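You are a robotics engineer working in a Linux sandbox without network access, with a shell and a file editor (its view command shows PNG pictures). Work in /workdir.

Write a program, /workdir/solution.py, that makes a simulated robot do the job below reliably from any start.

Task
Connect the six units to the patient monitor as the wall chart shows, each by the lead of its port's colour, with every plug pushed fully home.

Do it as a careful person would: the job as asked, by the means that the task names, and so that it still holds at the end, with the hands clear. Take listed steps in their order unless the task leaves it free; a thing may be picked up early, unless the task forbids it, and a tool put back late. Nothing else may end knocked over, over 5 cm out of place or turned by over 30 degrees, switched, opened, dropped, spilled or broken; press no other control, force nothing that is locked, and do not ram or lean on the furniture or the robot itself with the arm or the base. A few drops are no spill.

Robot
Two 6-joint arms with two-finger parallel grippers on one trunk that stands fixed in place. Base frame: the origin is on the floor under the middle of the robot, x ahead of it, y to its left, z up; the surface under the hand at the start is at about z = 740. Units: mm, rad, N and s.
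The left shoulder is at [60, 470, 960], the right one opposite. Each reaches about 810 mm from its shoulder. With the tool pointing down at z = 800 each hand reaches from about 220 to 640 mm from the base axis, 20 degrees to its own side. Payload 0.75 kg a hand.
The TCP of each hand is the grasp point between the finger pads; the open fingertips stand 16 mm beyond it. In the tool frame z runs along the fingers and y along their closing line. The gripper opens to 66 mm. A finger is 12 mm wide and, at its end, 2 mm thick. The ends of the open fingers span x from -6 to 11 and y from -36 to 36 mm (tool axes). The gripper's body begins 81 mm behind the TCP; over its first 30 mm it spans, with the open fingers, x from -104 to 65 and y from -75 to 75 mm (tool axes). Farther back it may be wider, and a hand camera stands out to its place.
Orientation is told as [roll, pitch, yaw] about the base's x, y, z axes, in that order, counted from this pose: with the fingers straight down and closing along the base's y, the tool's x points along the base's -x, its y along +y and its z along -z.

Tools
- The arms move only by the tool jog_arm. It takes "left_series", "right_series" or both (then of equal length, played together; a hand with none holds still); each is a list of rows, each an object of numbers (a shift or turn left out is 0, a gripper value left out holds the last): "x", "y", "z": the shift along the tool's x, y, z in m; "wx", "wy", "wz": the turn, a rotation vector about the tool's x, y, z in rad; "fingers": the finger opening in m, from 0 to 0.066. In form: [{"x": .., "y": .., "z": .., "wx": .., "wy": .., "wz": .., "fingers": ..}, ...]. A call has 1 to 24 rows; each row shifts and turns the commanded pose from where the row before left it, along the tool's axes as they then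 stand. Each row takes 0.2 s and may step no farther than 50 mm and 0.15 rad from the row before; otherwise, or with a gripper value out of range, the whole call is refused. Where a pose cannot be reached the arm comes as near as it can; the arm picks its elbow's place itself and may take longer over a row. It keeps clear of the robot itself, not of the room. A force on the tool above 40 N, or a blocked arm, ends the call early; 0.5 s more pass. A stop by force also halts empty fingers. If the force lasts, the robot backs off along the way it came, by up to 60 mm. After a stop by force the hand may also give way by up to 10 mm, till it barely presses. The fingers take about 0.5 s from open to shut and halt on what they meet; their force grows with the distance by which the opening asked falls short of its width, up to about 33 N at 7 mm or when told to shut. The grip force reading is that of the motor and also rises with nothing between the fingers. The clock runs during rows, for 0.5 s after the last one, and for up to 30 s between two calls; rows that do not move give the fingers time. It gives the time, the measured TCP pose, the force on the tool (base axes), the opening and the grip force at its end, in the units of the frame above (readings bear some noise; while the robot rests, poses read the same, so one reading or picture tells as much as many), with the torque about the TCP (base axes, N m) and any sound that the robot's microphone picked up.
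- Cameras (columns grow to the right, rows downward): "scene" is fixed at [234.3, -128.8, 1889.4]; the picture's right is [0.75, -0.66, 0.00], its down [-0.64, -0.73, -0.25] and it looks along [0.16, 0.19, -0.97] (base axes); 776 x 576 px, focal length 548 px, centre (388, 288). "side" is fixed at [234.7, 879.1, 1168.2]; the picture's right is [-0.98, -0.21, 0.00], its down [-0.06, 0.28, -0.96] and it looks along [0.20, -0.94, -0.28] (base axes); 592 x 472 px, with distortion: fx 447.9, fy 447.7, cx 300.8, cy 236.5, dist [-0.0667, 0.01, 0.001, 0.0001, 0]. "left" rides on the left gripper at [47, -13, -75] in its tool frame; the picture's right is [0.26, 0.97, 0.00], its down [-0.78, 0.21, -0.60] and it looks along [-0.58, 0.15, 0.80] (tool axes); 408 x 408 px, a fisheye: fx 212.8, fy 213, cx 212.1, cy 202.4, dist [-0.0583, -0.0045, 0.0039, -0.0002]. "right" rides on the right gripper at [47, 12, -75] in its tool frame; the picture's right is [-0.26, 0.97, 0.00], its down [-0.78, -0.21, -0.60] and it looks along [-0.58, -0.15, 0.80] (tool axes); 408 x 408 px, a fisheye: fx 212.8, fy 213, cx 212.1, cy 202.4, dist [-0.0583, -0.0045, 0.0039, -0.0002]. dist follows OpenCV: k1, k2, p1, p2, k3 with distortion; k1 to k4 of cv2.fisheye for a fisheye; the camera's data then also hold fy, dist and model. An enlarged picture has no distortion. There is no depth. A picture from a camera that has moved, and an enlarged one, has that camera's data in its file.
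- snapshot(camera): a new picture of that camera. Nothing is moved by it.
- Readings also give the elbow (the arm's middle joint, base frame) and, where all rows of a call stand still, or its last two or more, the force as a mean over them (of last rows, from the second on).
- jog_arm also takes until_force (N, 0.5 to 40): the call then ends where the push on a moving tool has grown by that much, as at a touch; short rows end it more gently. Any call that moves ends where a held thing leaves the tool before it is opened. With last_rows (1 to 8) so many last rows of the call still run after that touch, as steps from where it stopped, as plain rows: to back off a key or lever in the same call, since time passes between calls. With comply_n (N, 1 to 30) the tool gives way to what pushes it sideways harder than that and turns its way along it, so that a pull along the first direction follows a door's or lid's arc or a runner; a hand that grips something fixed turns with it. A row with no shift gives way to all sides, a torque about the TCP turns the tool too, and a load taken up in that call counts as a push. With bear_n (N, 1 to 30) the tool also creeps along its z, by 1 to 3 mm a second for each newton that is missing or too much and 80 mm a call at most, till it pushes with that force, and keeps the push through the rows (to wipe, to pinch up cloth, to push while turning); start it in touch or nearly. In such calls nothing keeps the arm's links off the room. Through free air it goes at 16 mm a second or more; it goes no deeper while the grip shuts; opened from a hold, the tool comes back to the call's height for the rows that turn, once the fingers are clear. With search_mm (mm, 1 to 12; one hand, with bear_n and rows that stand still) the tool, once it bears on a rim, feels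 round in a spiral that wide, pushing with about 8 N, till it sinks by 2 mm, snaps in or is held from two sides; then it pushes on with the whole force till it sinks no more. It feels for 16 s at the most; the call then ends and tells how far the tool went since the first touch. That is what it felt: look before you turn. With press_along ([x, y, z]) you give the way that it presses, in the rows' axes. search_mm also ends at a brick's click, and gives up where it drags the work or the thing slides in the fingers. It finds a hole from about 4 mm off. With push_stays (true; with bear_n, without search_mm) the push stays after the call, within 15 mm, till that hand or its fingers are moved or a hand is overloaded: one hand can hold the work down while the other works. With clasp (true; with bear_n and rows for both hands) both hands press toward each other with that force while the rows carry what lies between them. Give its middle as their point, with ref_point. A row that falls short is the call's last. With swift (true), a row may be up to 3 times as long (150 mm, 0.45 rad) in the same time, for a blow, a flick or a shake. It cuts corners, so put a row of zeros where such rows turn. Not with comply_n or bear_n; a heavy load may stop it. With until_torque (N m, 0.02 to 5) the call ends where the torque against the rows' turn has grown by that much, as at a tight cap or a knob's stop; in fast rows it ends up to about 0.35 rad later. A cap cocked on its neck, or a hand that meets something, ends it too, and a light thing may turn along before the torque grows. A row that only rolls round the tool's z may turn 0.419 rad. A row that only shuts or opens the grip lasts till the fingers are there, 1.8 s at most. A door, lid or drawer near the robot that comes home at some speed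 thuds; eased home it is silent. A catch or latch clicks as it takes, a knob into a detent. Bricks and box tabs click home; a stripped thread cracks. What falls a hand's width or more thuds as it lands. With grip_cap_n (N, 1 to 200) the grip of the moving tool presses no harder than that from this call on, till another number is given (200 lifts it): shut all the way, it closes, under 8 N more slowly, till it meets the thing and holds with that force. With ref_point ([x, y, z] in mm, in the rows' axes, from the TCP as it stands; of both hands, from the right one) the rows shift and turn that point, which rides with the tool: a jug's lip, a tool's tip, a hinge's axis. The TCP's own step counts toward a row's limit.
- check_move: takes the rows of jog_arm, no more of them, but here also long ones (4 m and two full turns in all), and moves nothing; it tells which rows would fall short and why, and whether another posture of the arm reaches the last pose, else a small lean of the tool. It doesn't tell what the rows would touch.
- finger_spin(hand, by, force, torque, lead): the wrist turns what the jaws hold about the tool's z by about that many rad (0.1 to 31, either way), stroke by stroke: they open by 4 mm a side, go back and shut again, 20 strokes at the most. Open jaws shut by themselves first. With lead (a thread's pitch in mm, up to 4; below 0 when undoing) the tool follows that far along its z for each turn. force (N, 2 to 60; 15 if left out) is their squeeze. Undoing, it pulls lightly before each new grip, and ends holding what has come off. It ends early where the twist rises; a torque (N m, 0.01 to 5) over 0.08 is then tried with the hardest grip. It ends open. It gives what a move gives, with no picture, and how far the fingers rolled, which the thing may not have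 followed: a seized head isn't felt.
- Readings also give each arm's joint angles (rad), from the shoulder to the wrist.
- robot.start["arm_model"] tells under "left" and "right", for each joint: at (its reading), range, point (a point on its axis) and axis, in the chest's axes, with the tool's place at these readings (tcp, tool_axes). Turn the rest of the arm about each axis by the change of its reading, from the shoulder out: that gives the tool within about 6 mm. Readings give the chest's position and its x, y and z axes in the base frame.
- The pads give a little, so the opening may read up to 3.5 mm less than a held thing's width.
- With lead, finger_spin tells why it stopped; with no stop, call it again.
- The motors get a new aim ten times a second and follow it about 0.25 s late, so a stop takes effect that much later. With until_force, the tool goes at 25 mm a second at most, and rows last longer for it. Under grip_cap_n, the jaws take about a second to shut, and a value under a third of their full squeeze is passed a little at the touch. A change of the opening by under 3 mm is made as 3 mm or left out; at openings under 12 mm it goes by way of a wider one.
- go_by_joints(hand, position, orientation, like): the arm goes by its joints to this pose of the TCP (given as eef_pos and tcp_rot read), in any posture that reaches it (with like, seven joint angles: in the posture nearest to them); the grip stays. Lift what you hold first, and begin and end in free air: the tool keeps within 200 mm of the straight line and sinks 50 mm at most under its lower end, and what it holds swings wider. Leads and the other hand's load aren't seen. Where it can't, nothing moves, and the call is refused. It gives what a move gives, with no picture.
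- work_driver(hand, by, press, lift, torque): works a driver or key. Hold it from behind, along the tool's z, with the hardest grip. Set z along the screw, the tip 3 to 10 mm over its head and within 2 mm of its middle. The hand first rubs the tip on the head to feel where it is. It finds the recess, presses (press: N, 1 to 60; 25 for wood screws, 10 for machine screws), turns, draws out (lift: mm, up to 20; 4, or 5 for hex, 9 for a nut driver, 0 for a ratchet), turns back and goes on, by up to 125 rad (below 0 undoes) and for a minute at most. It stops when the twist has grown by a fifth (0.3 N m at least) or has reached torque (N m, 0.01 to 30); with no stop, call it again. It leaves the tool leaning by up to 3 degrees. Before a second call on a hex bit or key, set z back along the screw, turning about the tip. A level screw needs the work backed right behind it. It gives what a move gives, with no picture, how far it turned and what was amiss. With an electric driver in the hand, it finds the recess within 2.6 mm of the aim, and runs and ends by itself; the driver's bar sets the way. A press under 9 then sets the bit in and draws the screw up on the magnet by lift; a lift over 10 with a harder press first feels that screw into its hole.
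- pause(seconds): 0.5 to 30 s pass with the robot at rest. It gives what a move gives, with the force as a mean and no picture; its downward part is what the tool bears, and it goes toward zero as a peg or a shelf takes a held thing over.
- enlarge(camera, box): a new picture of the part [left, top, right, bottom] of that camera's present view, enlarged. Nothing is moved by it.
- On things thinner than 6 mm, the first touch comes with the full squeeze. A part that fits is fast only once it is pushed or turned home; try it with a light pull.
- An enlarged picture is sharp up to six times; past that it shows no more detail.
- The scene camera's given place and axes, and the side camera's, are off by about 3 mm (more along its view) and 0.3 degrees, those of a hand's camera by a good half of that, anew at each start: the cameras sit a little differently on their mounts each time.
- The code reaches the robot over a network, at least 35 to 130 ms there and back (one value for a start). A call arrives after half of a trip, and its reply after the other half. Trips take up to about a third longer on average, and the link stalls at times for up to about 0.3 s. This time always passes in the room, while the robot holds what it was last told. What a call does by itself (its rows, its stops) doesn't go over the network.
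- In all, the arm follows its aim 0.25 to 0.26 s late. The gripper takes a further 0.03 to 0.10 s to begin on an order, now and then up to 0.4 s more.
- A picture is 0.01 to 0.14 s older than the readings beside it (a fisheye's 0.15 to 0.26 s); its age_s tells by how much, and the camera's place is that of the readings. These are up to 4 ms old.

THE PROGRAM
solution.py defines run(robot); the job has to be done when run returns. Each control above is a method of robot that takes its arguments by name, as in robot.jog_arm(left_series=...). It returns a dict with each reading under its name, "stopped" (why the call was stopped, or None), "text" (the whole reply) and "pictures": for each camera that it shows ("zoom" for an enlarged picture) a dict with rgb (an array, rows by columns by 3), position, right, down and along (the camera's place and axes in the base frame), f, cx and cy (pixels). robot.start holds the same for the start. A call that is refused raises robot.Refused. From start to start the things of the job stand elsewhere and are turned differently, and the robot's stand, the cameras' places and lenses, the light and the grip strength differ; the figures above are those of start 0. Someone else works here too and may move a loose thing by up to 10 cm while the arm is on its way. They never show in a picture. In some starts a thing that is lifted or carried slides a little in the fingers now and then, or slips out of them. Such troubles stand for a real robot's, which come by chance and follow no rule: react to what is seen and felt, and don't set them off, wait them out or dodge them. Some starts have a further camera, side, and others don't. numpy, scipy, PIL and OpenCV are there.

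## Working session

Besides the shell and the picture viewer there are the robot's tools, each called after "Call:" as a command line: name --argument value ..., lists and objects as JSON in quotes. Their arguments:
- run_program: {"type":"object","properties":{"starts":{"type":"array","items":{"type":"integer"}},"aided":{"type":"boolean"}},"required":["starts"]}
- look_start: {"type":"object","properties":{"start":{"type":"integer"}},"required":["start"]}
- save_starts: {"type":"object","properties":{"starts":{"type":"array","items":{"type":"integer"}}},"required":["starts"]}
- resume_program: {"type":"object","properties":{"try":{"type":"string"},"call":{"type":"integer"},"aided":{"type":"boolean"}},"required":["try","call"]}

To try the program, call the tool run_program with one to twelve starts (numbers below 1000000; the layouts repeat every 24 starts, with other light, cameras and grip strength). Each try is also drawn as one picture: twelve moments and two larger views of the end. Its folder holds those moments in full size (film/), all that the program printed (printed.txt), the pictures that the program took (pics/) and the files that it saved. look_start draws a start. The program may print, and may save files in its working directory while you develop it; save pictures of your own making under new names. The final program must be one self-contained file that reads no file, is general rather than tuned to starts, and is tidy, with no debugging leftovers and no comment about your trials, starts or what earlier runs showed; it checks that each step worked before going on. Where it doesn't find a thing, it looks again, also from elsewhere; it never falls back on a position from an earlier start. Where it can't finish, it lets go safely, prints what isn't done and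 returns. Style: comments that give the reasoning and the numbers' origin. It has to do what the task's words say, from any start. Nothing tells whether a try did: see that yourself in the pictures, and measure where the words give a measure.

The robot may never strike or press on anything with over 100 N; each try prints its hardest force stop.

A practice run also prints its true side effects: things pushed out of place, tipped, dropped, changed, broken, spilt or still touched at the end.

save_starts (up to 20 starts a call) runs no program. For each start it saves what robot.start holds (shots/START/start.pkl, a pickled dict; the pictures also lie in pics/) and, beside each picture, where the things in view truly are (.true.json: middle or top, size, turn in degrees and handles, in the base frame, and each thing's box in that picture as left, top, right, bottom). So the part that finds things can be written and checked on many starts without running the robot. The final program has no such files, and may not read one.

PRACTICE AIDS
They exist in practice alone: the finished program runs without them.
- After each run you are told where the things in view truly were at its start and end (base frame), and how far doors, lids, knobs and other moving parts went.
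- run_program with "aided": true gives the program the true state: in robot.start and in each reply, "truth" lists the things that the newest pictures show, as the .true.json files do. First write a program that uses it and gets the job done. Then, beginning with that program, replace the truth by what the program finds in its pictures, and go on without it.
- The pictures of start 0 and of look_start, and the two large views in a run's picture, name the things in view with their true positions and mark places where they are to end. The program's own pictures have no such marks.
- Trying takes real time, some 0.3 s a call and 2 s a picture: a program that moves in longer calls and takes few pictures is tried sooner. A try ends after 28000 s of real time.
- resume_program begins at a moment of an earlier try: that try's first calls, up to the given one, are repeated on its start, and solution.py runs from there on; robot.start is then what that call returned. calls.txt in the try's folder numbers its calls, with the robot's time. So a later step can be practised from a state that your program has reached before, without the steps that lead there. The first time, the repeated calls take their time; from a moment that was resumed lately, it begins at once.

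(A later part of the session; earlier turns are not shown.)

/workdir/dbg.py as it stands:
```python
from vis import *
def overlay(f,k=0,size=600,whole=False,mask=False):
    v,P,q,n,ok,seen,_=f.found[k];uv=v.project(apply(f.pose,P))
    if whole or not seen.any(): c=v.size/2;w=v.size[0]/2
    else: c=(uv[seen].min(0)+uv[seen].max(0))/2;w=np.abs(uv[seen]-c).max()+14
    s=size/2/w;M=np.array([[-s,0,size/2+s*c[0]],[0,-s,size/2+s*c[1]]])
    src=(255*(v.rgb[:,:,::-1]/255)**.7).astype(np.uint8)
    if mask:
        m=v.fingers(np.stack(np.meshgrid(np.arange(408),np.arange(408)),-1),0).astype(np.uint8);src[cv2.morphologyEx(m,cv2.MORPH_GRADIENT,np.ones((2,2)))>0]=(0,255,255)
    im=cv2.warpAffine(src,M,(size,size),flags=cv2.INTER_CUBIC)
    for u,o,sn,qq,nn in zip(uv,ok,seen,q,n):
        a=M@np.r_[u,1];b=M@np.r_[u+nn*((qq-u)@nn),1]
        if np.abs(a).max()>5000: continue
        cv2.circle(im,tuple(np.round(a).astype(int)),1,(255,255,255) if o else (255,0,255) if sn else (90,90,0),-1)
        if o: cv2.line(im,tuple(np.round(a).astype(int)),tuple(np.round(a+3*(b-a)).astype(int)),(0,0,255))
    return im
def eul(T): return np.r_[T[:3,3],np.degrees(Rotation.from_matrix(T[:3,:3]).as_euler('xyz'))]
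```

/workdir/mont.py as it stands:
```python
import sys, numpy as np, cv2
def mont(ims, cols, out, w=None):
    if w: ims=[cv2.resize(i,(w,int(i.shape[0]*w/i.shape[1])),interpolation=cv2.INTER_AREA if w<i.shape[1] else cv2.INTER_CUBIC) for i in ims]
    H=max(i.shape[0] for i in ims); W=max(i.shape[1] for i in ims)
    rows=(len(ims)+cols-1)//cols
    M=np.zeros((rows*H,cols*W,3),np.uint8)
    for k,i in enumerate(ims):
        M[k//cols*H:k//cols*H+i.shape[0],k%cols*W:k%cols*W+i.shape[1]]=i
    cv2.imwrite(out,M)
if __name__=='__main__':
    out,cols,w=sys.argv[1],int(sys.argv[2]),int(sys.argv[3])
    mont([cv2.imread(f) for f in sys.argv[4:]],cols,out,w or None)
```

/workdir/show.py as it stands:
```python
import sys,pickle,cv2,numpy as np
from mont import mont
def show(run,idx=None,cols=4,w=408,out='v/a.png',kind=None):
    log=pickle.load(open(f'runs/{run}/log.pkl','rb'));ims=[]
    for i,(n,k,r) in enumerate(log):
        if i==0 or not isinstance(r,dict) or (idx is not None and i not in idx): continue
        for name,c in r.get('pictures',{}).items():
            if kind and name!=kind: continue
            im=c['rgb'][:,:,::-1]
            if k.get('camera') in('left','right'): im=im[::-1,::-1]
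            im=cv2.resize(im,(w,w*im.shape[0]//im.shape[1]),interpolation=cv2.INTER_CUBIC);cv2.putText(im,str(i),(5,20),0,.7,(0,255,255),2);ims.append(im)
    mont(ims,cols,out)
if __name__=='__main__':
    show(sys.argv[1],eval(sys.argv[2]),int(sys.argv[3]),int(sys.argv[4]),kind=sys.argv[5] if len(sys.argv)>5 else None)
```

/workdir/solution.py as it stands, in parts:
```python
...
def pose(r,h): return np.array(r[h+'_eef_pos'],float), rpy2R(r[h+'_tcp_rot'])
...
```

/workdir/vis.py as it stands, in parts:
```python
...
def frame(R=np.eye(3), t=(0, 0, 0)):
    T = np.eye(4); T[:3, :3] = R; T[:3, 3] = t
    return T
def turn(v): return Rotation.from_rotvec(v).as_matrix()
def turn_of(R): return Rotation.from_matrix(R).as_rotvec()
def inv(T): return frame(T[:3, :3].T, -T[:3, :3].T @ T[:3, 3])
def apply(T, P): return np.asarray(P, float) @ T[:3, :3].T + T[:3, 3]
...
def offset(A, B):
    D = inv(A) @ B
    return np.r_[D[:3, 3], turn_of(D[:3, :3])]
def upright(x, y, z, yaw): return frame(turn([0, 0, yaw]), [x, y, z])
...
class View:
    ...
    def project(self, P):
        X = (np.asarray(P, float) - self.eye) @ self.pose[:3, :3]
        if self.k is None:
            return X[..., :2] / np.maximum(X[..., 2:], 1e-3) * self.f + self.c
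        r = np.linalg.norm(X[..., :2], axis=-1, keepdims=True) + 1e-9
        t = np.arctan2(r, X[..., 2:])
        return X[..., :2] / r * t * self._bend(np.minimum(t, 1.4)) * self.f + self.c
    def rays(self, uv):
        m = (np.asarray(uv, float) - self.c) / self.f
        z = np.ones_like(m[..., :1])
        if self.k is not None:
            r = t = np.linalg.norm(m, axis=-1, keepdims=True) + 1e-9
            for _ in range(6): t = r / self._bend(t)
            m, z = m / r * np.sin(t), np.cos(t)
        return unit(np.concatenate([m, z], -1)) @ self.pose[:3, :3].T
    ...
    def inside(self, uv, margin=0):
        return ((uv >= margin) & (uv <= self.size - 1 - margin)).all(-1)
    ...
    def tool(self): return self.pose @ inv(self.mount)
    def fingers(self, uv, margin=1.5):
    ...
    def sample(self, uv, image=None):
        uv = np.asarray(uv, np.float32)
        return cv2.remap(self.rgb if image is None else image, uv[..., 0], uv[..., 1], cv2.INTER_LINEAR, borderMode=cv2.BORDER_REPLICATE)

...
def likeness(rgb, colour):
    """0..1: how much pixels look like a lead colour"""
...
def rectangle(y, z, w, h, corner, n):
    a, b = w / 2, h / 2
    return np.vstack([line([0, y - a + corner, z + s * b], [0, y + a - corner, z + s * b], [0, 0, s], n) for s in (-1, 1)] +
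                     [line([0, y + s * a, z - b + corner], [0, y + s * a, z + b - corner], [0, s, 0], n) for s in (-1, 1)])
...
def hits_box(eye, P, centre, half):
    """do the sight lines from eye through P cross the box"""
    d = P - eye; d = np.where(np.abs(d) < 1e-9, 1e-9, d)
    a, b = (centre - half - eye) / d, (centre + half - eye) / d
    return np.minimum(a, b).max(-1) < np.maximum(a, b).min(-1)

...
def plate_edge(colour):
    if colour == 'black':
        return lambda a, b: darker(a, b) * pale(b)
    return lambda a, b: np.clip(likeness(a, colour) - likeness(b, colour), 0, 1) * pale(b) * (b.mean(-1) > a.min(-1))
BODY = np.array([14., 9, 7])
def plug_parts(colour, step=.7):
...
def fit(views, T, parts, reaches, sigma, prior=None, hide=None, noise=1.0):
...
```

View /workdir/start0/pics/000_scene.png

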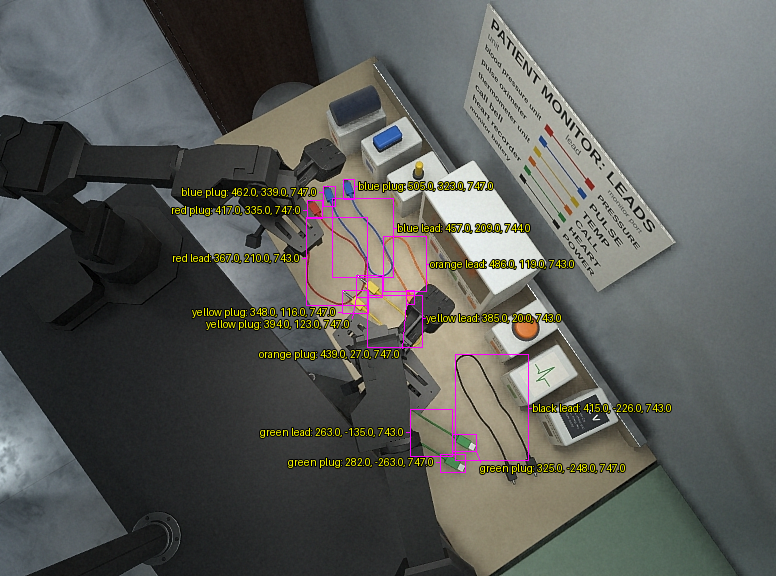

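```bash
cd /workdir && cat t4.py t5.py && python3 show.py 008_start0 "[11,17,20,23,33,38,41,44]" 4 408 && ls runs runs/008_start0 && cat runs/008_start0/printed.txt
```

```text
from vis import *
import base,pickle,sys
from scipy.optimize import least_squares
from mont import mont
np.set_printoptions(precision=2,suppress=True,linewidth=200)
PORTS={'yellow':90,'red':54,'blue':18,'green':-18,'black':-54,'orange':-90}
def pale(b): 
    return np.clip((.33-(b.max(-1)-b.min(-1))/(b.max(-1)+10))/.1,0,1)
def platescore(colour):
    if colour=='black':
        return lambda a,b: np.clip(np.log((b.mean(-1)+8)/(a.mean(-1)+8))/.5,0,1)*pale(b)
    return lambda a,b: np.clip(likeness(a,colour)-likeness(b,colour),0,1)*pale(b)*(b.mean(-1)>a.min(-1))
def fit(v,T,parts,mm,sig,dims=False):
    T0=T;d=np.linalg.norm(T[:3,3]-v.eye);px=v.f[0]/d;X=np.zeros(3)
    for reach in [max(3,m*px) for m in mm]:
        F=[find_edges(v,T,E,s,reach) for E,s in parts];E=np.vstack([p[0] for p in parts])
        q,n,ok=[np.concatenate(x) for x in zip(*F)]
        def res(x):
            T1=nudge(T,x[:6]);P=E[:,:3]
            if dims: P=P+E[:,6:]*[0,x[6],x[7]]
            return np.r_[((v.project(apply(T1,P))-q)*n).sum(1)[ok],offset(T0,T1)/sig,x[6:]]
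        o=least_squares(res,np.zeros(8),loss='cauchy',f_scale=max(.5,reach/6));T=nudge(T,o.x[:6])
    return T,ok,o,E
def coarse(v,T,cols):
    # picture shift that puts the plates on their colours
    S=0
    for c,y in cols.items():
        if c=='black': continue
        m=cv2.blur(likeness(v.rgb,c),(5,5));g=np.array([[0,y+a,b] for a in(-11,11) for b in(-9,9)]);g2=np.array([[0,y+a,b] for a in(-18,0,18) for b in(-17,17)])
        sh=np.stack(np.meshgrid(np.arange(-90,91,2),np.arange(-90,91,2)),-1)
        for uv in v.project(apply(T,g)): S=S+v.sample(sh+uv,m)*v.inside(sh+uv)
        for uv in v.project(apply(T,g2)): S=S-.6*v.sample(sh+uv,m)*v.inside(sh+uv)
    b=sh.reshape(-1,2)[cv2.blur(S,(3,3)).argmax()];c=v.c
    R=Rotation.align_vectors([v.rays(c+b)],[v.rays(c)])[0].as_matrix()
    return frame(R,v.eye-R@v.eye)@T
if __name__=='__main__':
  log=pickle.load(open('runs/006_start0/log.pkl','rb'));ims=[]
  I=[i for i,(n,k,r) in enumerate(log) if k.get('camera')=='left' and n=='enlarge']
  U=[('red',559,423,-15),('blue',572,319,-9),('yellow',559.5,223.5,-10)]
  for k,i in enumerate(I):
    v=View(log[i][2]['pictures']['zoom'])
    if k<3: c,x,y,yaw=U[k];cols={c:0};cr=1
    else: x,y,yaw=543.3,35,-10.1;cols=PORTS;cr=4.5
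    T0=upright(x,y,780,np.radians(yaw));T=coarse(v,T0,cols)
    parts=[(rectangle(y,0,30,26,cr,20),platescore(c)) for c,y in cols.items()]
    T,ok,o,E=fit(v,T,parts,(4,2.5,1.5,1,.5,.5),np.array([10,10,10,.1,.1,.1]),True)
    print(i,ok.sum(),np.percentile(np.abs(o.fun),80).round(2),o.x[6:],T[:3,3]-T0[:3,3],np.degrees(turn_of(T[:3,:3]@T0[:3,:3].T)))
    T,ok,o,E=fit(v,T,parts,(.5,.5),np.array([10,10,10,.1,.1,.1]))
    print(i,ok.sum(),np.percentile(np.abs(o.fun),80).round(2),o.x[6:],T[:3,3]-T0[:3,3],np.degrees(turn_of(T[:3,:3]@T0[:3,:3].T)))
    im=base.rectify(log[i][2]['pictures']['zoom'],T[:3,3],-T[:3,1],-T[:3,2],*((-40,40,-65,45) if k<3 else (-120,40,-65,45)),6)[:,:,::-1].copy()
    x0=-40 if k<3 else -120
    for a in range(-200,200,10):
        cv2.putText(im,str(a),((a-x0)*6,18),0,.3,(0,0,255));cv2.line(im,((a-x0)*6,0),((a-x0)*6,8),(0,0,255));cv2.putText(im,str(a),(10,(a+65)*6),0,.3,(0,0,255));cv2.line(im,(0,(a+65)*6),(8,(a+65)*6),(0,0,255))
    ims.append(im)
  cv2.imwrite('v/a.png',np.hstack([ims[0],ims[1],ims[4]]))
from dbg import *
import base,pickle
from mont import mont
np.set_printoptions(precision=2,suppress=True,linewidth=200)
log=pickle.load(open('runs/008_start0/log.pkl','rb'));st=log[0][2]
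ims=[]
G=frame(base.rpy2R([0,-np.pi/4,0]).T)
for h,col,I,z in(('left','blue',(11,17,20,23),-17),('right','black',(33,38,41,44),-13)):
    p,R=base.pose(st,h);mount=inv(frame(R,p))@View(st['pictures'][h]).pose
    for i in I:
        v=View(log[i][2]['pictures']['zoom'],mount,17)
        T0=v.tool@G@frame(t=[5,0,z])
        f=fit([v],T0,plug_parts(col),(3,2,1.3,.8,.5,.4),[3,3,3,.03,.06,.03])
        print(i,f.hits,f.seen,eul(inv(v.tool@G)@f.pose),f.sigma*[1,1,1,57,57,57],apply(inv(v.tool@G)@f.pose,[23,0,0]))
        ims.append(overlay(f,size=480,mask=True))
mont(ims,4,'v/a.png')
runs:
002_start1
004_start0
005_start0
006_start0
006_start17
007_start0
008_start0

runs/008_start0:
calls.txt
film
film.png
log.pkl
pics
printed.txt
solution.py
black [ 358.58220784 -358.05161305  750.        ]
[455.4, 326.5, 757.9] [-5.0, 3.2, 4.3]
[456.7, 325.3, 757.8] 16.7 33.1
[-0.39307395  0.29079457  2.39241174  2.67699551  0.34905915 -2.85727178] [-0.398  0.302  2.384  2.667  0.342 -2.855]
[360.5, -348.4, 758.6] [-4.9, -2.7, 4.9]
[360.8, -348.5, 758.3] 17.0 33.1
[ 1.15975883  0.91600063  1.11844651 -0.88818835  1.08774389  1.7614945 ] [ 1.161  0.909  1.11  -0.873  1.101  1.749]
```

View /workdir/v/a.png

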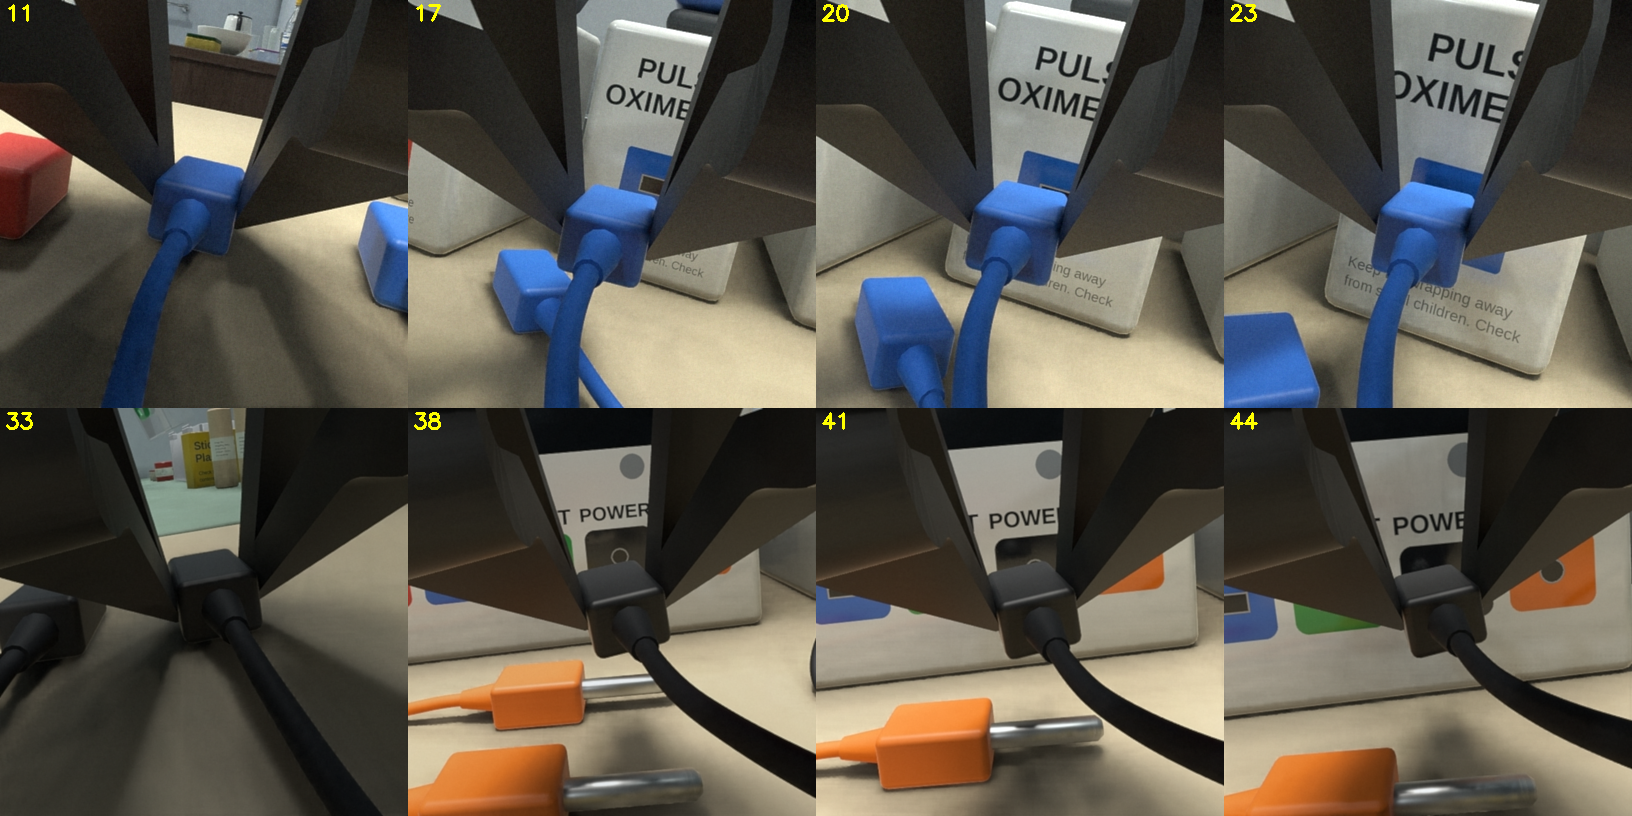

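```bash
cd /workdir && cat > arm.py <<'EOF'
from vis import *
DOWN = np.diag([-1., 1, -1])
SHOULDER = {'left': np.array([60., 470, 960]), 'right': np.array([60., -470, 960])}
SIGNS = {'left': np.array([-1., 1, 1, -1, 1, -1]), 'right': np.ones(6)}
UPPER, FORE, HAND = np.array([59.55, 0, 300]), 300., 199.75
LOW = np.array([-3.05, -1.81, .04, -3.05, -1.83, -3.05]); HIGH = np.array([3.05, 1.22, 3.10, 3.05, 2.19, 3.05])
def ry(a): c, s = np.cos(a), np.sin(a); return np.array([[c, 0, s], [0, 1, 0], [-s, 0, c]])
def rz(a): c, s = np.cos(a), np.sin(a); return np.array([[c, -s, 0], [s, c, 0], [0, 0, 1]])
def rpy(r): return Rotation.from_euler('xyz', r).as_matrix() @ DOWN
def forward(hand, q):
    upper = rz(q[0]) @ ry(q[1]); fore = upper @ ry(q[2]); R = fore @ rz(q[3]) @ ry(q[4]) @ rz(q[5])
    return frame(R, SHOULDER[hand] + upper @ UPPER + fore[:, 2] * FORE + R[:, 2] * HAND)
def postures(hand, T):
    w = T[:3, 3] - T[:3, 2] * HAND - SHOULDER[hand]
    up, lean = np.linalg.norm(UPPER), np.arctan2(UPPER[0], UPPER[2])
    c = (w @ w - up ** 2 - FORE ** 2) / (2 * up * FORE)
    if abs(c) > 1: return []
    b, q0 = np.arccos(c), np.arctan2(w[1], w[0])
    q1 = np.arctan2(np.hypot(w[0], w[1]), w[2]) - np.arctan2(FORE * np.sin(b), up + FORE * c) - lean
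    M = (rz(q0) @ ry(q1 + b + lean)).T @ T[:3, :3]
    q4 = np.arccos(np.clip(M[2, 2], -1, 1))
    return [np.array([q0, q1, b + lean, np.arctan2(s * M[1, 2], s * M[0, 2]), s * q4, np.arctan2(s * M[2, 1], -s * M[2, 0])]) for s in (1, -1)]
def wrap(a): return (a + np.pi) % (2 * np.pi) - np.pi
def nearest(hand, T, q):
    return min((q + wrap(s - q) for s in postures(hand, T)), key=lambda s: np.abs(s - q).sum(), default=None)
def within(q, margin=.08): return q is not None and (q > LOW + margin).all() and (q < HIGH - margin).all()
def between(A, B, s):
    return frame(A[:3, :3] @ turn(s * turn_of(A[:3, :3].T @ B[:3, :3])), A[:3, 3] + s * (B[:3, 3] - A[:3, 3]))
def shifted(T, d): return frame(T[:3, :3], T[:3, 3] + d)

class Arm:
    def __init__(self, robot, hand):
        self.robot, self.hand = robot, hand
        self.q = np.array(robot.start[hand + '_joint angles'])[[0, 1, 3, 4, 5, 6]] * SIGNS[hand]
        self.read(robot.start)
        self.aim = nearest(hand, frame(DOWN, self.pose[:3, 3]), self.q)
        self.lens = View(robot.start['pictures'][hand])
        self.mount = inv(self.pose) @ self.lens.pose
        self.lag = np.array([0, -9, 4, 3, -5.5, -5]) / 1e3
        self.play = np.array([2.5, 13, 6, 5, 3.5, 8]) / 1e3
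    def read(self, r):
        h = self.hand
        self.reply = r
        self.pose = frame(rpy(r[h + '_tcp_rot']), r[h + '_eef_pos'])
        self.q = nearest(h, self.pose, np.array(r[h + '_joint angles'])[[0, 1, 3, 4, 5, 6]] * SIGNS[h])
        self.opening = r[h + '_grip_width']
        self.force = np.array(r.get(h + '_mean force', r[h + '_ft_force']), float)
    def send(self, aims, hold=1, fingers=None, **options):
        rows, T = [], forward(self.hand, self.aim)
        for q in aims:
            U = forward(self.hand, q); d = offset(T, U); T = U
            rows.append(dict(zip(('x', 'y', 'z', 'wx', 'wy', 'wz'), map(float, d / [1e3, 1e3, 1e3, 1, 1, 1]))))
        rows += [{} for _ in range(hold)]
        if fingers is not None: rows[0]['fingers'] = fingers / 1e3
        for i in range(0, len(rows), 24):
            self.read(self.robot.jog_arm(**{self.hand + '_series': rows[i:i + 24]}, **options))
            if self.reply['stopped']:
                self.aim = self.q.copy(); return False
        if len(aims): self.aim = aims[-1]
        return True
    def swing(self, q, **k):
        n = int(np.abs(q - self.aim).max() / .14) + 1
        while True:
            qs = [self.aim + (q - self.aim) * i / n for i in range(n + 1)]; P = [forward(self.hand, x) for x in qs]
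            d = np.array([offset(a, b) for a, b in zip(P, P[1:])])
            if np.linalg.norm(d[:, :3], axis=1).max() < 45 and np.linalg.norm(d[:, 3:], axis=1).max() < .14: break
            n += 1
        return self.send(qs[1:], **k)
    def go(self, T, **k):
        c = [q for q in postures(self.hand, T) if within(q)]
        return self.swing(min(c, key=lambda q: np.abs(q - self.aim).sum()) + self.lag, **k)
    def line(self, T, step=20, **k):
        d = offset(self.pose, T); n = int(max(np.linalg.norm(d[:3]) / step, np.linalg.norm(d[3:]) / .08)) + 1
        qs = [self.q]
        for i in range(n): qs.append(nearest(self.hand, between(self.pose, T, (i + 1) / n), qs[-1]))
        aims, lead = [], self.aim - self.q
        for a, b in zip(qs, qs[1:]):
            want = self.lag + self.play * np.sign(b - a)
            lead = lead + (want - lead) * np.clip(np.abs(b - a) / .0012, 0, 1)
            aims.append(b + lead)
        before = self.q
        ok = self.send(aims, **k)
        if ok and not k.keys() - {'hold', 'fingers'}:
            way = np.sign(qs[-1] - qs[-2]); moved = (self.q - before) * way > .001
            short = (qs[-1] - self.q) * way > .002
            self.lag += .6 * np.where(moved | short, self.aim - self.q - self.play * way - self.lag, 0)
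        return ok
    def view(self, P=None, radius=40):
        if P is None: pic = self.robot.snapshot(camera=self.hand)['pictures'][self.hand]
        else:
            self.lens.pose = self.pose @ self.mount
            half = int(np.clip(self.lens.f[0] * np.arctan2(radius, np.linalg.norm(P - self.lens.eye)), 34, 150))
            u, v = np.clip(self.lens.project(P), half, 407 - half).astype(int).tolist()
            pic = self.robot.enlarge(camera=self.hand, box=[u - half, v - half, u + half, v + half])['pictures']['zoom']
        return View(pic, self.mount, self.opening)
EOF
cat > expbase.py <<'EOF'
from arm import *
import pickle
np.set_printoptions(precision=2,suppress=True,linewidth=200)
class Log:
    def __init__(s,robot): s.robot=robot;s.log=[('start',{},robot.start)];s.start=robot.start;s.Refused=robot.Refused
    def __getattr__(s,n):
        def f(**k):
            r=getattr(s.robot,n)(**k);s.log.append((n,k,r));return r
        return f
    def save(s): pickle.dump(s.log,open('log.pkl','wb'))
def run(robot):
    robot=Log(robot)
    try: main(robot)
    finally: robot.save()
def eul(T): return np.r_[T[:3,3],np.degrees(Rotation.from_matrix(T[:3,:3]).as_euler('xyz'))]
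PORTS={'yellow':90,'red':54,'blue':18,'green':-18,'black':-54,'orange':-90}
TIP={'red':9,'blue':9,'yellow':30,'orange':30,'green':13,'black':9.5}
def coarse(v,T,cols,span=90):
    S=0
    sh=np.stack(np.meshgrid(np.arange(-span,span+1,2),np.arange(-span,span+1,2)),-1)
    for c,y in cols.items():
        if c=='black': continue
        m=cv2.blur(likeness(v.rgb,c),(5,5));g=np.array([[0,y+a,b] for a in(-11,11) for b in(-9,9)]);g2=np.array([[0,y+a,b] for a in(-18,0,18) for b in(-17,17)])
        for uv in v.project(apply(T,g)): S=S+v.sample(sh+uv,m)*v.inside(sh+uv)
        for uv in v.project(apply(T,g2)): S=S-.6*v.sample(sh+uv,m)*v.inside(sh+uv)
    b=sh.reshape(-1,2)[cv2.blur(S,(3,3)).argmax()];c=v.project(T[:3,3])
    R=Rotation.align_vectors([v.rays(c+b)],[v.rays(c)])[0].as_matrix()
    return frame(R,v.eye-R@v.eye)@T
def plates(cols,corner): return lambda eye:[(rectangle(y,0,30,26,corner,20),plate_edge(c)) for c,y in cols.items()]
def hide_hand(plug):
    def hide(v,uv):
        h=v.fingers(uv,2.5)
        if plug is not None:
            T=inv(v.tool@plug);e=apply(T,v.eye);P=apply(T,v.eye+100*v.rays(uv))
            h|=hits_box(e,P,np.zeros(3),BODY+1.2)|hits_box(e,P,np.array([-30.,0,0]),np.array([18,5,5]))
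        return h
    return hide
GRIP=frame(rpy([0,-np.pi/4,0]),[-3,0,11.5])   # tool in plug frame
EOF
cat > build.py <<'EOF'
import sys,re
mods=sys.argv[1:];out=''
for m in mods:
    s=open(m+'.py').read()
    s=re.sub(r'^from (\w+) import \*\n','',s,flags=re.M)
    out+=s.rstrip('\n')+'\n\n\n'
open('solution.py','w').write(out.rstrip('\n')+'\n')
EOF
cat > e1.py <<'EOF'
from expbase import *
def pick(robot,A,col,T):
    G=T@GRIP
    A.go(shifted(G,[0,0,150]),fingers=36)
    A.line(shifted(G,[0,0,25]-25*T[:3,0]),hold=2)
    v=A.view(T[:3,3],45)
    m=likeness(v.rgb,col)>.5;m=cv2.erode(m.astype(np.uint8),np.ones((25,25)))
    n,lab,st,cen=cv2.connectedComponentsWithStats(m);c=min(cen[1:],key=lambda c:np.linalg.norm(c-v.project(T[:3,3])))
    d=v.rays(c);T=frame(T[:3,:3],v.eye+d*np.linalg.norm(T[:3,3]-v.eye))
    f=fit([v],T,plug_parts(col),(5,3,2,1.3,.8,.5,.4),[8,8,8,.06,.06,.1],hide=hide_hand(None))
    print('table',len(robot.log)-1,f.hits,f.seen,eul(f.pose),f.sigma*[1,1,1,57,57,57])
    T=f.pose;G=T@GRIP
    A.line(shifted(G,[0,0,12]),hold=1);print('err',eul(inv(shifted(G,[0,0,12]))@A.pose))
    v2=A.view(T[:3,3],25)
    f=fit([v2],T,plug_parts(col),(3,2,1.3,.8,.5,.4),[3,3,3,.03,.03,.03],hide=hide_hand(None))
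    print('table',len(robot.log)-1,f.hits,f.seen,eul(f.pose),f.sigma*[1,1,1,57,57,57])
    T=f.pose;G=T@GRIP
    A.line(G,step=4);print('err',eul(inv(G)@A.pose))
    H=inv(A.pose)@T
    A.send([],hold=5,fingers=0);print('shut',A.opening)
    A.line(shifted(A.pose,[0,0,50]))
    v=A.view(apply(A.pose,H[:3,3]),25)
    f=fit([v],v.tool@H,plug_parts(col),(3,2,1.3,.8,.5,.4),[2,2,2,.03,.06,.03])
    print('hand',len(robot.log)-1,f.hits,f.seen,eul(GRIP@H),eul(GRIP@inv(v.tool)@f.pose),f.sigma*[1,1,1,57,57,57])
    return inv(v.tool)@f.pose
def say(robot,A,P,H,tag):
    print(tag,len(robot.log)-1,eul(inv(P)@A.pose@H),'F',P[:3,:3].T@A.force,A.opening,A.reply['stopped'],[l for l in A.reply['text'].split('\n') if not l.startswith(('left_','right_','time','chest'))])
def main(robot):
    L=Arm(robot,'left');Rr=Arm(robot,'right')
    Rr.go(frame(DOWN,[250,-400,1100]))
    A=L;col='blue'
    M=upright(543.3,35,780,np.radians(-10.1))
    port=lambda M:M@frame(t=[0,PORTS[col],0])
    H=pick(robot,A,col,upright(462,337,747,np.radians(69)))
    at=lambda gap,y=0,z=0:port(M)@frame(t=[-14-TIP[col]-gap,y,z])@inv(H)
    A.line(shifted(A.pose,[-60,0,30]));A.go(shifted(at(80),[0,0,30]))
    for k,gap in enumerate((60,30,12,4,4)):
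        A.line(at(gap),hold=2);say(robot,A,port(M),H,'at')
        v=A.view(port(M)[:3,3],75)
        if k==0: M=coarse(v,M,PORTS)
        f=fit([v],M,plates(PORTS,4.5),(4,2.5,1.5,1,.5,.5) if k<2 else (2,1,.5,.5),[10,10,10,.1,.1,.1] if k<2 else [2,2,2,.02,.02,.02],hide=hide_hand(H));M=f.pose
        print('mon',len(robot.log)-1,f.hits,f.seen,eul(M),f.sigma*[1,1,1,57,57,57]);say(robot,A,port(M),H,'  now')
    A.line(at(3));say(robot,A,port(M),H,'at')
    # push on in 2 mm steps
    for i in range(22):
        T=shifted(forward(A.hand,A.aim),2*M[:3,0]);ok=A.send([nearest(A.hand,T,A.aim)],hold=2);say(robot,A,port(M),H,'push')
        if i%3==0: A.view(port(M)[:3,3],50)
        if not ok or -(M[:3,0]@A.force)>32: break
    A.view(port(M)[:3,3],50)
    c=robot.start['pictures']['side']
    robot.snapshot(camera='side')
    print(A.reply['text'])
    A.send([],hold=4,fingers=30);A.view(port(M)[:3,3],50)
    A.line(A.pose@frame(t=[0,0,-50]));A.view(port(M)[:3,3],50)
EOF
python3 build.py vis arm expbase e1 && python3 -c "import solution"
```

```text
(no output)
```

Call:
run_program --starts '[0]'

```text
start 0: the program ran to its end; ended at 42 s after 40 calls; force stops 0; side effects: none; picture: runs/009_start0/film.png
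truly, at the start (base frame, mm): red lead middle [367.0, 210.0, 743.0]; red plug middle [372.0, 341.0, 747.0], turned -7.0 degrees; red plug middle [417.0, 335.0, 747.0], turned -7.0 degrees; blue lead middle [457.0, 209.0, 744.0]; blue plug middle [462.0, 339.0, 747.0], turned -21.0 degrees; blue plug middle [505.0, 323.0, 747.0], turned -21.0 degrees; yellow lead middle [385.0, 20.0, 743.0]; yellow plug middle [348.0, 116.0, 747.0], turned 8.0 degrees; yellow plug middle [394.0, 123.0, 747.0], turned 8.0 degrees; orange lead middle [486.0, 119.0, 743.0]; orange plug middle [439.0, 27.0, 747.0], turned 166.0 degrees; orange plug middle [483.0, 16.0, 747.0], turned 166.0 degrees; green lead middle [263.0, -135.0, 743.0]; green plug middle [282.0, -263.0, 747.0], turned -161.0 degrees; green plug middle [325.0, -248.0, 747.0], turned -161.0 degrees; black lead middle [415.0, -226.0, 743.0]
truly, at the end (base frame, mm): red lead middle [367.0, 210.0, 743.0]; red plug middle [372.0, 341.0, 747.0], turned -7.0 degrees; red plug middle [417.0, 335.0, 747.0], turned -7.0 degrees; blue lead middle [450.0, 126.0, 744.0]; blue plug middle [514.0, 59.0, 750.0], turned -160.0 degrees; blue plug middle [472.0, 265.0, 747.0], turned -21.0 degrees; yellow lead middle [385.0, 20.0, 743.0]; yellow plug middle [348.0, 116.0, 747.0], turned 8.0 degrees; yellow plug middle [394.0, 123.0, 747.0], turned 8.0 degrees; orange lead middle [491.0, 114.0, 743.0]; orange plug middle [450.0, 17.0, 747.0], turned 166.0 degrees; orange plug middle [483.0, 16.0, 747.0], turned 163.0 degrees; green lead middle [263.0, -135.0, 743.0]; green plug middle [282.0, -263.0, 747.0], turned -161.0 degrees; green plug middle [325.0, -248.0, 747.0], turned -161.0 degrees; black lead middle [415.0, -226.0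, 743.0]
z of: [4.363, -1.571]"]
mon 22 58 66 [533.44  21.79 780.1    0.6    2.1  -14.13] [0.65 0.4  0.17 0.19 1.08 0.54]
  now 22 [-26.65   2.76  -5.51   0.16   0.32  -0.42] F [ 0.79  0.62 -5.21] 17.0 None ["left joints allow a turn about the tool's z of: [4.363, -1.571]"]
at 23 [-26.25  -0.06  -1.96   0.07   0.27  -0.1 ] F [ 0.88  0.2  -6.07] 17.0 None ["left joints allow a turn about the tool's z of: [4.363, -1.571]"]
push 24 [-24.96  -1.29   0.11  -0.05   0.15  -0.22] F [-0.13  0.76 -5.28] 17.0 None ["left joints allow a turn about the tool's z of: [4.363, -1.571]"]
push 26 [-22.97  -3.26   3.33  -0.25  -0.14  -0.24] F [-1.77  2.1  -3.54] 17.0 None ["left joints allow a turn about the tool's z of: [4.363, -1.571]"]
push 27 [-22.58  -5.24   5.66  -0.51  -0.09  -0.26] F [-8.57  5.37 -1.11] 17.0 None ["left joints allow a turn about the tool's z of: [4.363, -1.571]"]
push 28 [-22.51  -6.15   6.57  -0.64   0.02  -0.27] F [-11.62   6.55  -0.29] 16.7 None ["left joints allow a turn about the tool's z of: [4.363, -1.571]"]
push 30 [-22.38  -6.9    7.58  -0.56   0.14  -0.19] F [-17.5   10.36   1.15] 16.7 None ["left joints allow a turn about the tool's z of: [4.363, -1.571]"]
push 31 [-22.01  -7.24   7.68  -0.27   0.32  -0.14] F [-24.48  14.     4.55] 16.7 None ["left joints allow a turn about the tool's z of: [4.363, -1.571]"]
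push 32 [-21.69  -7.78   7.49  -0.31   0.43  -0.18] F [-28.66  15.1    6.29] 16.7 None ["left joints allow a turn about the tool's z of: [4.363, -1.571]"]
push 34 [-21.65  -8.88   7.39  -0.28   0.61  -0.02] F [-32.56  17.09   8.28] 16.7 None ["left joints allow a turn about the tool's z of: [4.363, -1.571]"]
time: 38.7
left_eef_pos: [511.8, 37.5, 801.5]
left_tcp_rot: [0.002, -0.737, -0.225]
left_ft_force: [-27.6, 24.1, 9.4]
left_mean force: [-27.1, 24.36, 9.64]
left_ft_torque: [0.13, 0.03, 0.03]
left_grip_width: 16.7
left_gripper_force: 32.9
left_joint angles: [0.899, 0.848, 0.0, 1.304, -0.901, 0.565, 1.351]
left_elbow: [224.9, 262.9, 1113.9]
right_eef_pos: [251.0, -400.4, 1104.6]
right_tcp_rot: [0.004, 0.005, 0.009]
right_ft_force: [4.4, 2.2, 4.6]
right_mean force: [4.69, 2.38, 4.58]
right_ft_torque: [-0.07, 0.17, 0.0]
right_grip_width: 65.9
right_gripper_force: 0.0
right_joint angles: [0.344, -0.499, 0.0, 1.895, 0.005, 1.751, 0.335]
right_elbow: [-26.0, -501.1, 1252.0]
left joints allow a turn about the tool's z of: [4.363, -1.571]
chest position: [-0.6, 0.3, 960.0]
chest axes: [[1.0, 0.0, 0.0006], [0.0, 1.0, -0.0003], [-0.0006, 0.0003, 1.0]]
```

```bash
cd /workdir && sed 's/\["left joints.*//' runs/009_start0/printed.txt | head -40; python3 show.py 009_start0 None 5 390
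```

```text
table 4 128 128 [464.28 334.08 741.9    1.17  -0.09  65.31] [0.49 0.07 0.29 0.62 0.57 0.21]
err [-1.4   1.6   0.31 -0.11  0.03  0.46]
table 6 86 126 [462.6  334.52 742.47   0.85  -0.26  65.84] [0.22 0.04 0.12 0.38 0.31 0.16]
err [-0.71  0.56 -1.46  0.05 -0.06 -0.36]
shut 17.0
hand 10 73 123 [ 0.51 -0.51 -1.54  0.29  0.06 -0.22] [ 1.07 -1.01 -1.44  0.3  -0.07 -1.34] [0.26 0.07 0.1  0.41 0.26 0.21]
at 13 [-85.65   0.08  -2.77   0.     0.4   -0.12] F [-5.84  5.32  4.13] 17.0 None 
mon 14 40 40 [538.63  17.97 777.     0.56   0.95 -15.47] [9.79 1.94 1.15 0.85 4.66 5.43]
  now 14 [-87.     9.63  -1.49  -0.64  -0.5    5.26] F [-6.38  4.79  3.98] 17.0 None 
at 15 [-55.55   0.51  -2.56   0.5    0.5   -0.4 ] F [-7.26  5.09  3.48] 17.0 None 
mon 16 23 30 [538.95  20.47 778.29   0.52   0.87 -15.42] [9.75 2.09 1.13 1.31 5.18 5.54]
  now 16 [-55.16  -1.94  -3.73   0.55   0.58  -0.46] F [-7.25  5.09  3.49] 17.0 None 
at 17 [-35.23   1.86  -0.94   0.17   0.3    0.1 ] F [-7.69  5.41  3.44] 17.0 None 
mon 18 66 77 [536.58  19.21 777.55  -0.08   1.3  -16.18] [0.7  0.21 0.26 0.22 1.12 0.58]
  now 18 [-33.58   3.26  -0.22   0.74  -0.14   0.87] F [-7.79  5.28  3.43] 17.0 None 
at 19 [-27.59  -1.99   0.01  -0.03   0.01  -0.02] F [-8.65  5.23  3.77] 17.0 None 
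mon 20 92 96 [533.58  21.59 779.72   0.45   2.06 -14.62] [0.65 0.24 0.18 0.15 1.08 0.41]
  now 20 [-23.56  -2.8   -2.51  -0.5   -0.76  -1.58] F [-8.55  5.49  3.61] 17.0 None 
at 21 [-27.02   2.71  -5.07   0.3    0.36   0.06] F [ 0.78  0.64 -5.21] 17.0 None 
mon 22 58 66 [533.44  21.79 780.1    0.6    2.1  -14.13] [0.65 0.4  0.17 0.19 1.08 0.54]
  now 22 [-26.65   2.76  -5.51   0.16   0.32  -0.42] F [ 0.79  0.62 -5.21] 17.0 None 
at 23 [-26.25  -0.06  -1.96   0.07   0.27  -0.1 ] F [ 0.88  0.2  -6.07] 17.0 None 
push 24 [-24.96  -1.29   0.11  -0.05   0.15  -0.22] F [-0.13  0.76 -5.28] 17.0 None 
push 26 [-22.97  -3.26   3.33  -0.25  -0.14  -0.24] F [-1.77  2.1  -3.54] 17.0 None 
push 27 [-22.58  -5.24   5.66  -0.51  -0.09  -0.26] F [-8.57  5.37 -1.11] 17.0 None 
push 28 [-22.51  -6.15   6.57  -0.64   0.02  -0.27] F [-11.62   6.55  -0.29] 16.7 None 
push 30 [-22.38  -6.9    7.58  -0.56   0.14  -0.19] F [-17.5   10.36   1.15] 16.7 None 
push 31 [-22.01  -7.24   7.68  -0.27   0.32  -0.14] F [-24.48  14.     4.55] 16.7 None 
push 32 [-21.69  -7.78   7.49  -0.31   0.43  -0.18] F [-28.66  15.1    6.29] 16.7 None 
push 34 [-21.65  -8.88   7.39  -0.28   0.61  -0.02] F [-32.56  17.09   8.28] 16.7 None 
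time: 38.7
left_eef_pos: [511.8, 37.5, 801.5]
left_tcp_rot: [0.002, -0.737, -0.225]
left_ft_force: [-27.6, 24.1, 9.4]
left_mean force: [-27.1, 24.36, 9.64]
left_ft_torque: [0.13, 0.03, 0.03]
left_grip_width: 16.7
left_gripper_force: 32.9
left_joint angles: [0.899, 0.848, 0.0, 1.304, -0.901, 0.565, 1.351]
left_elbow: [224.9, 262.9, 1113.9]
```

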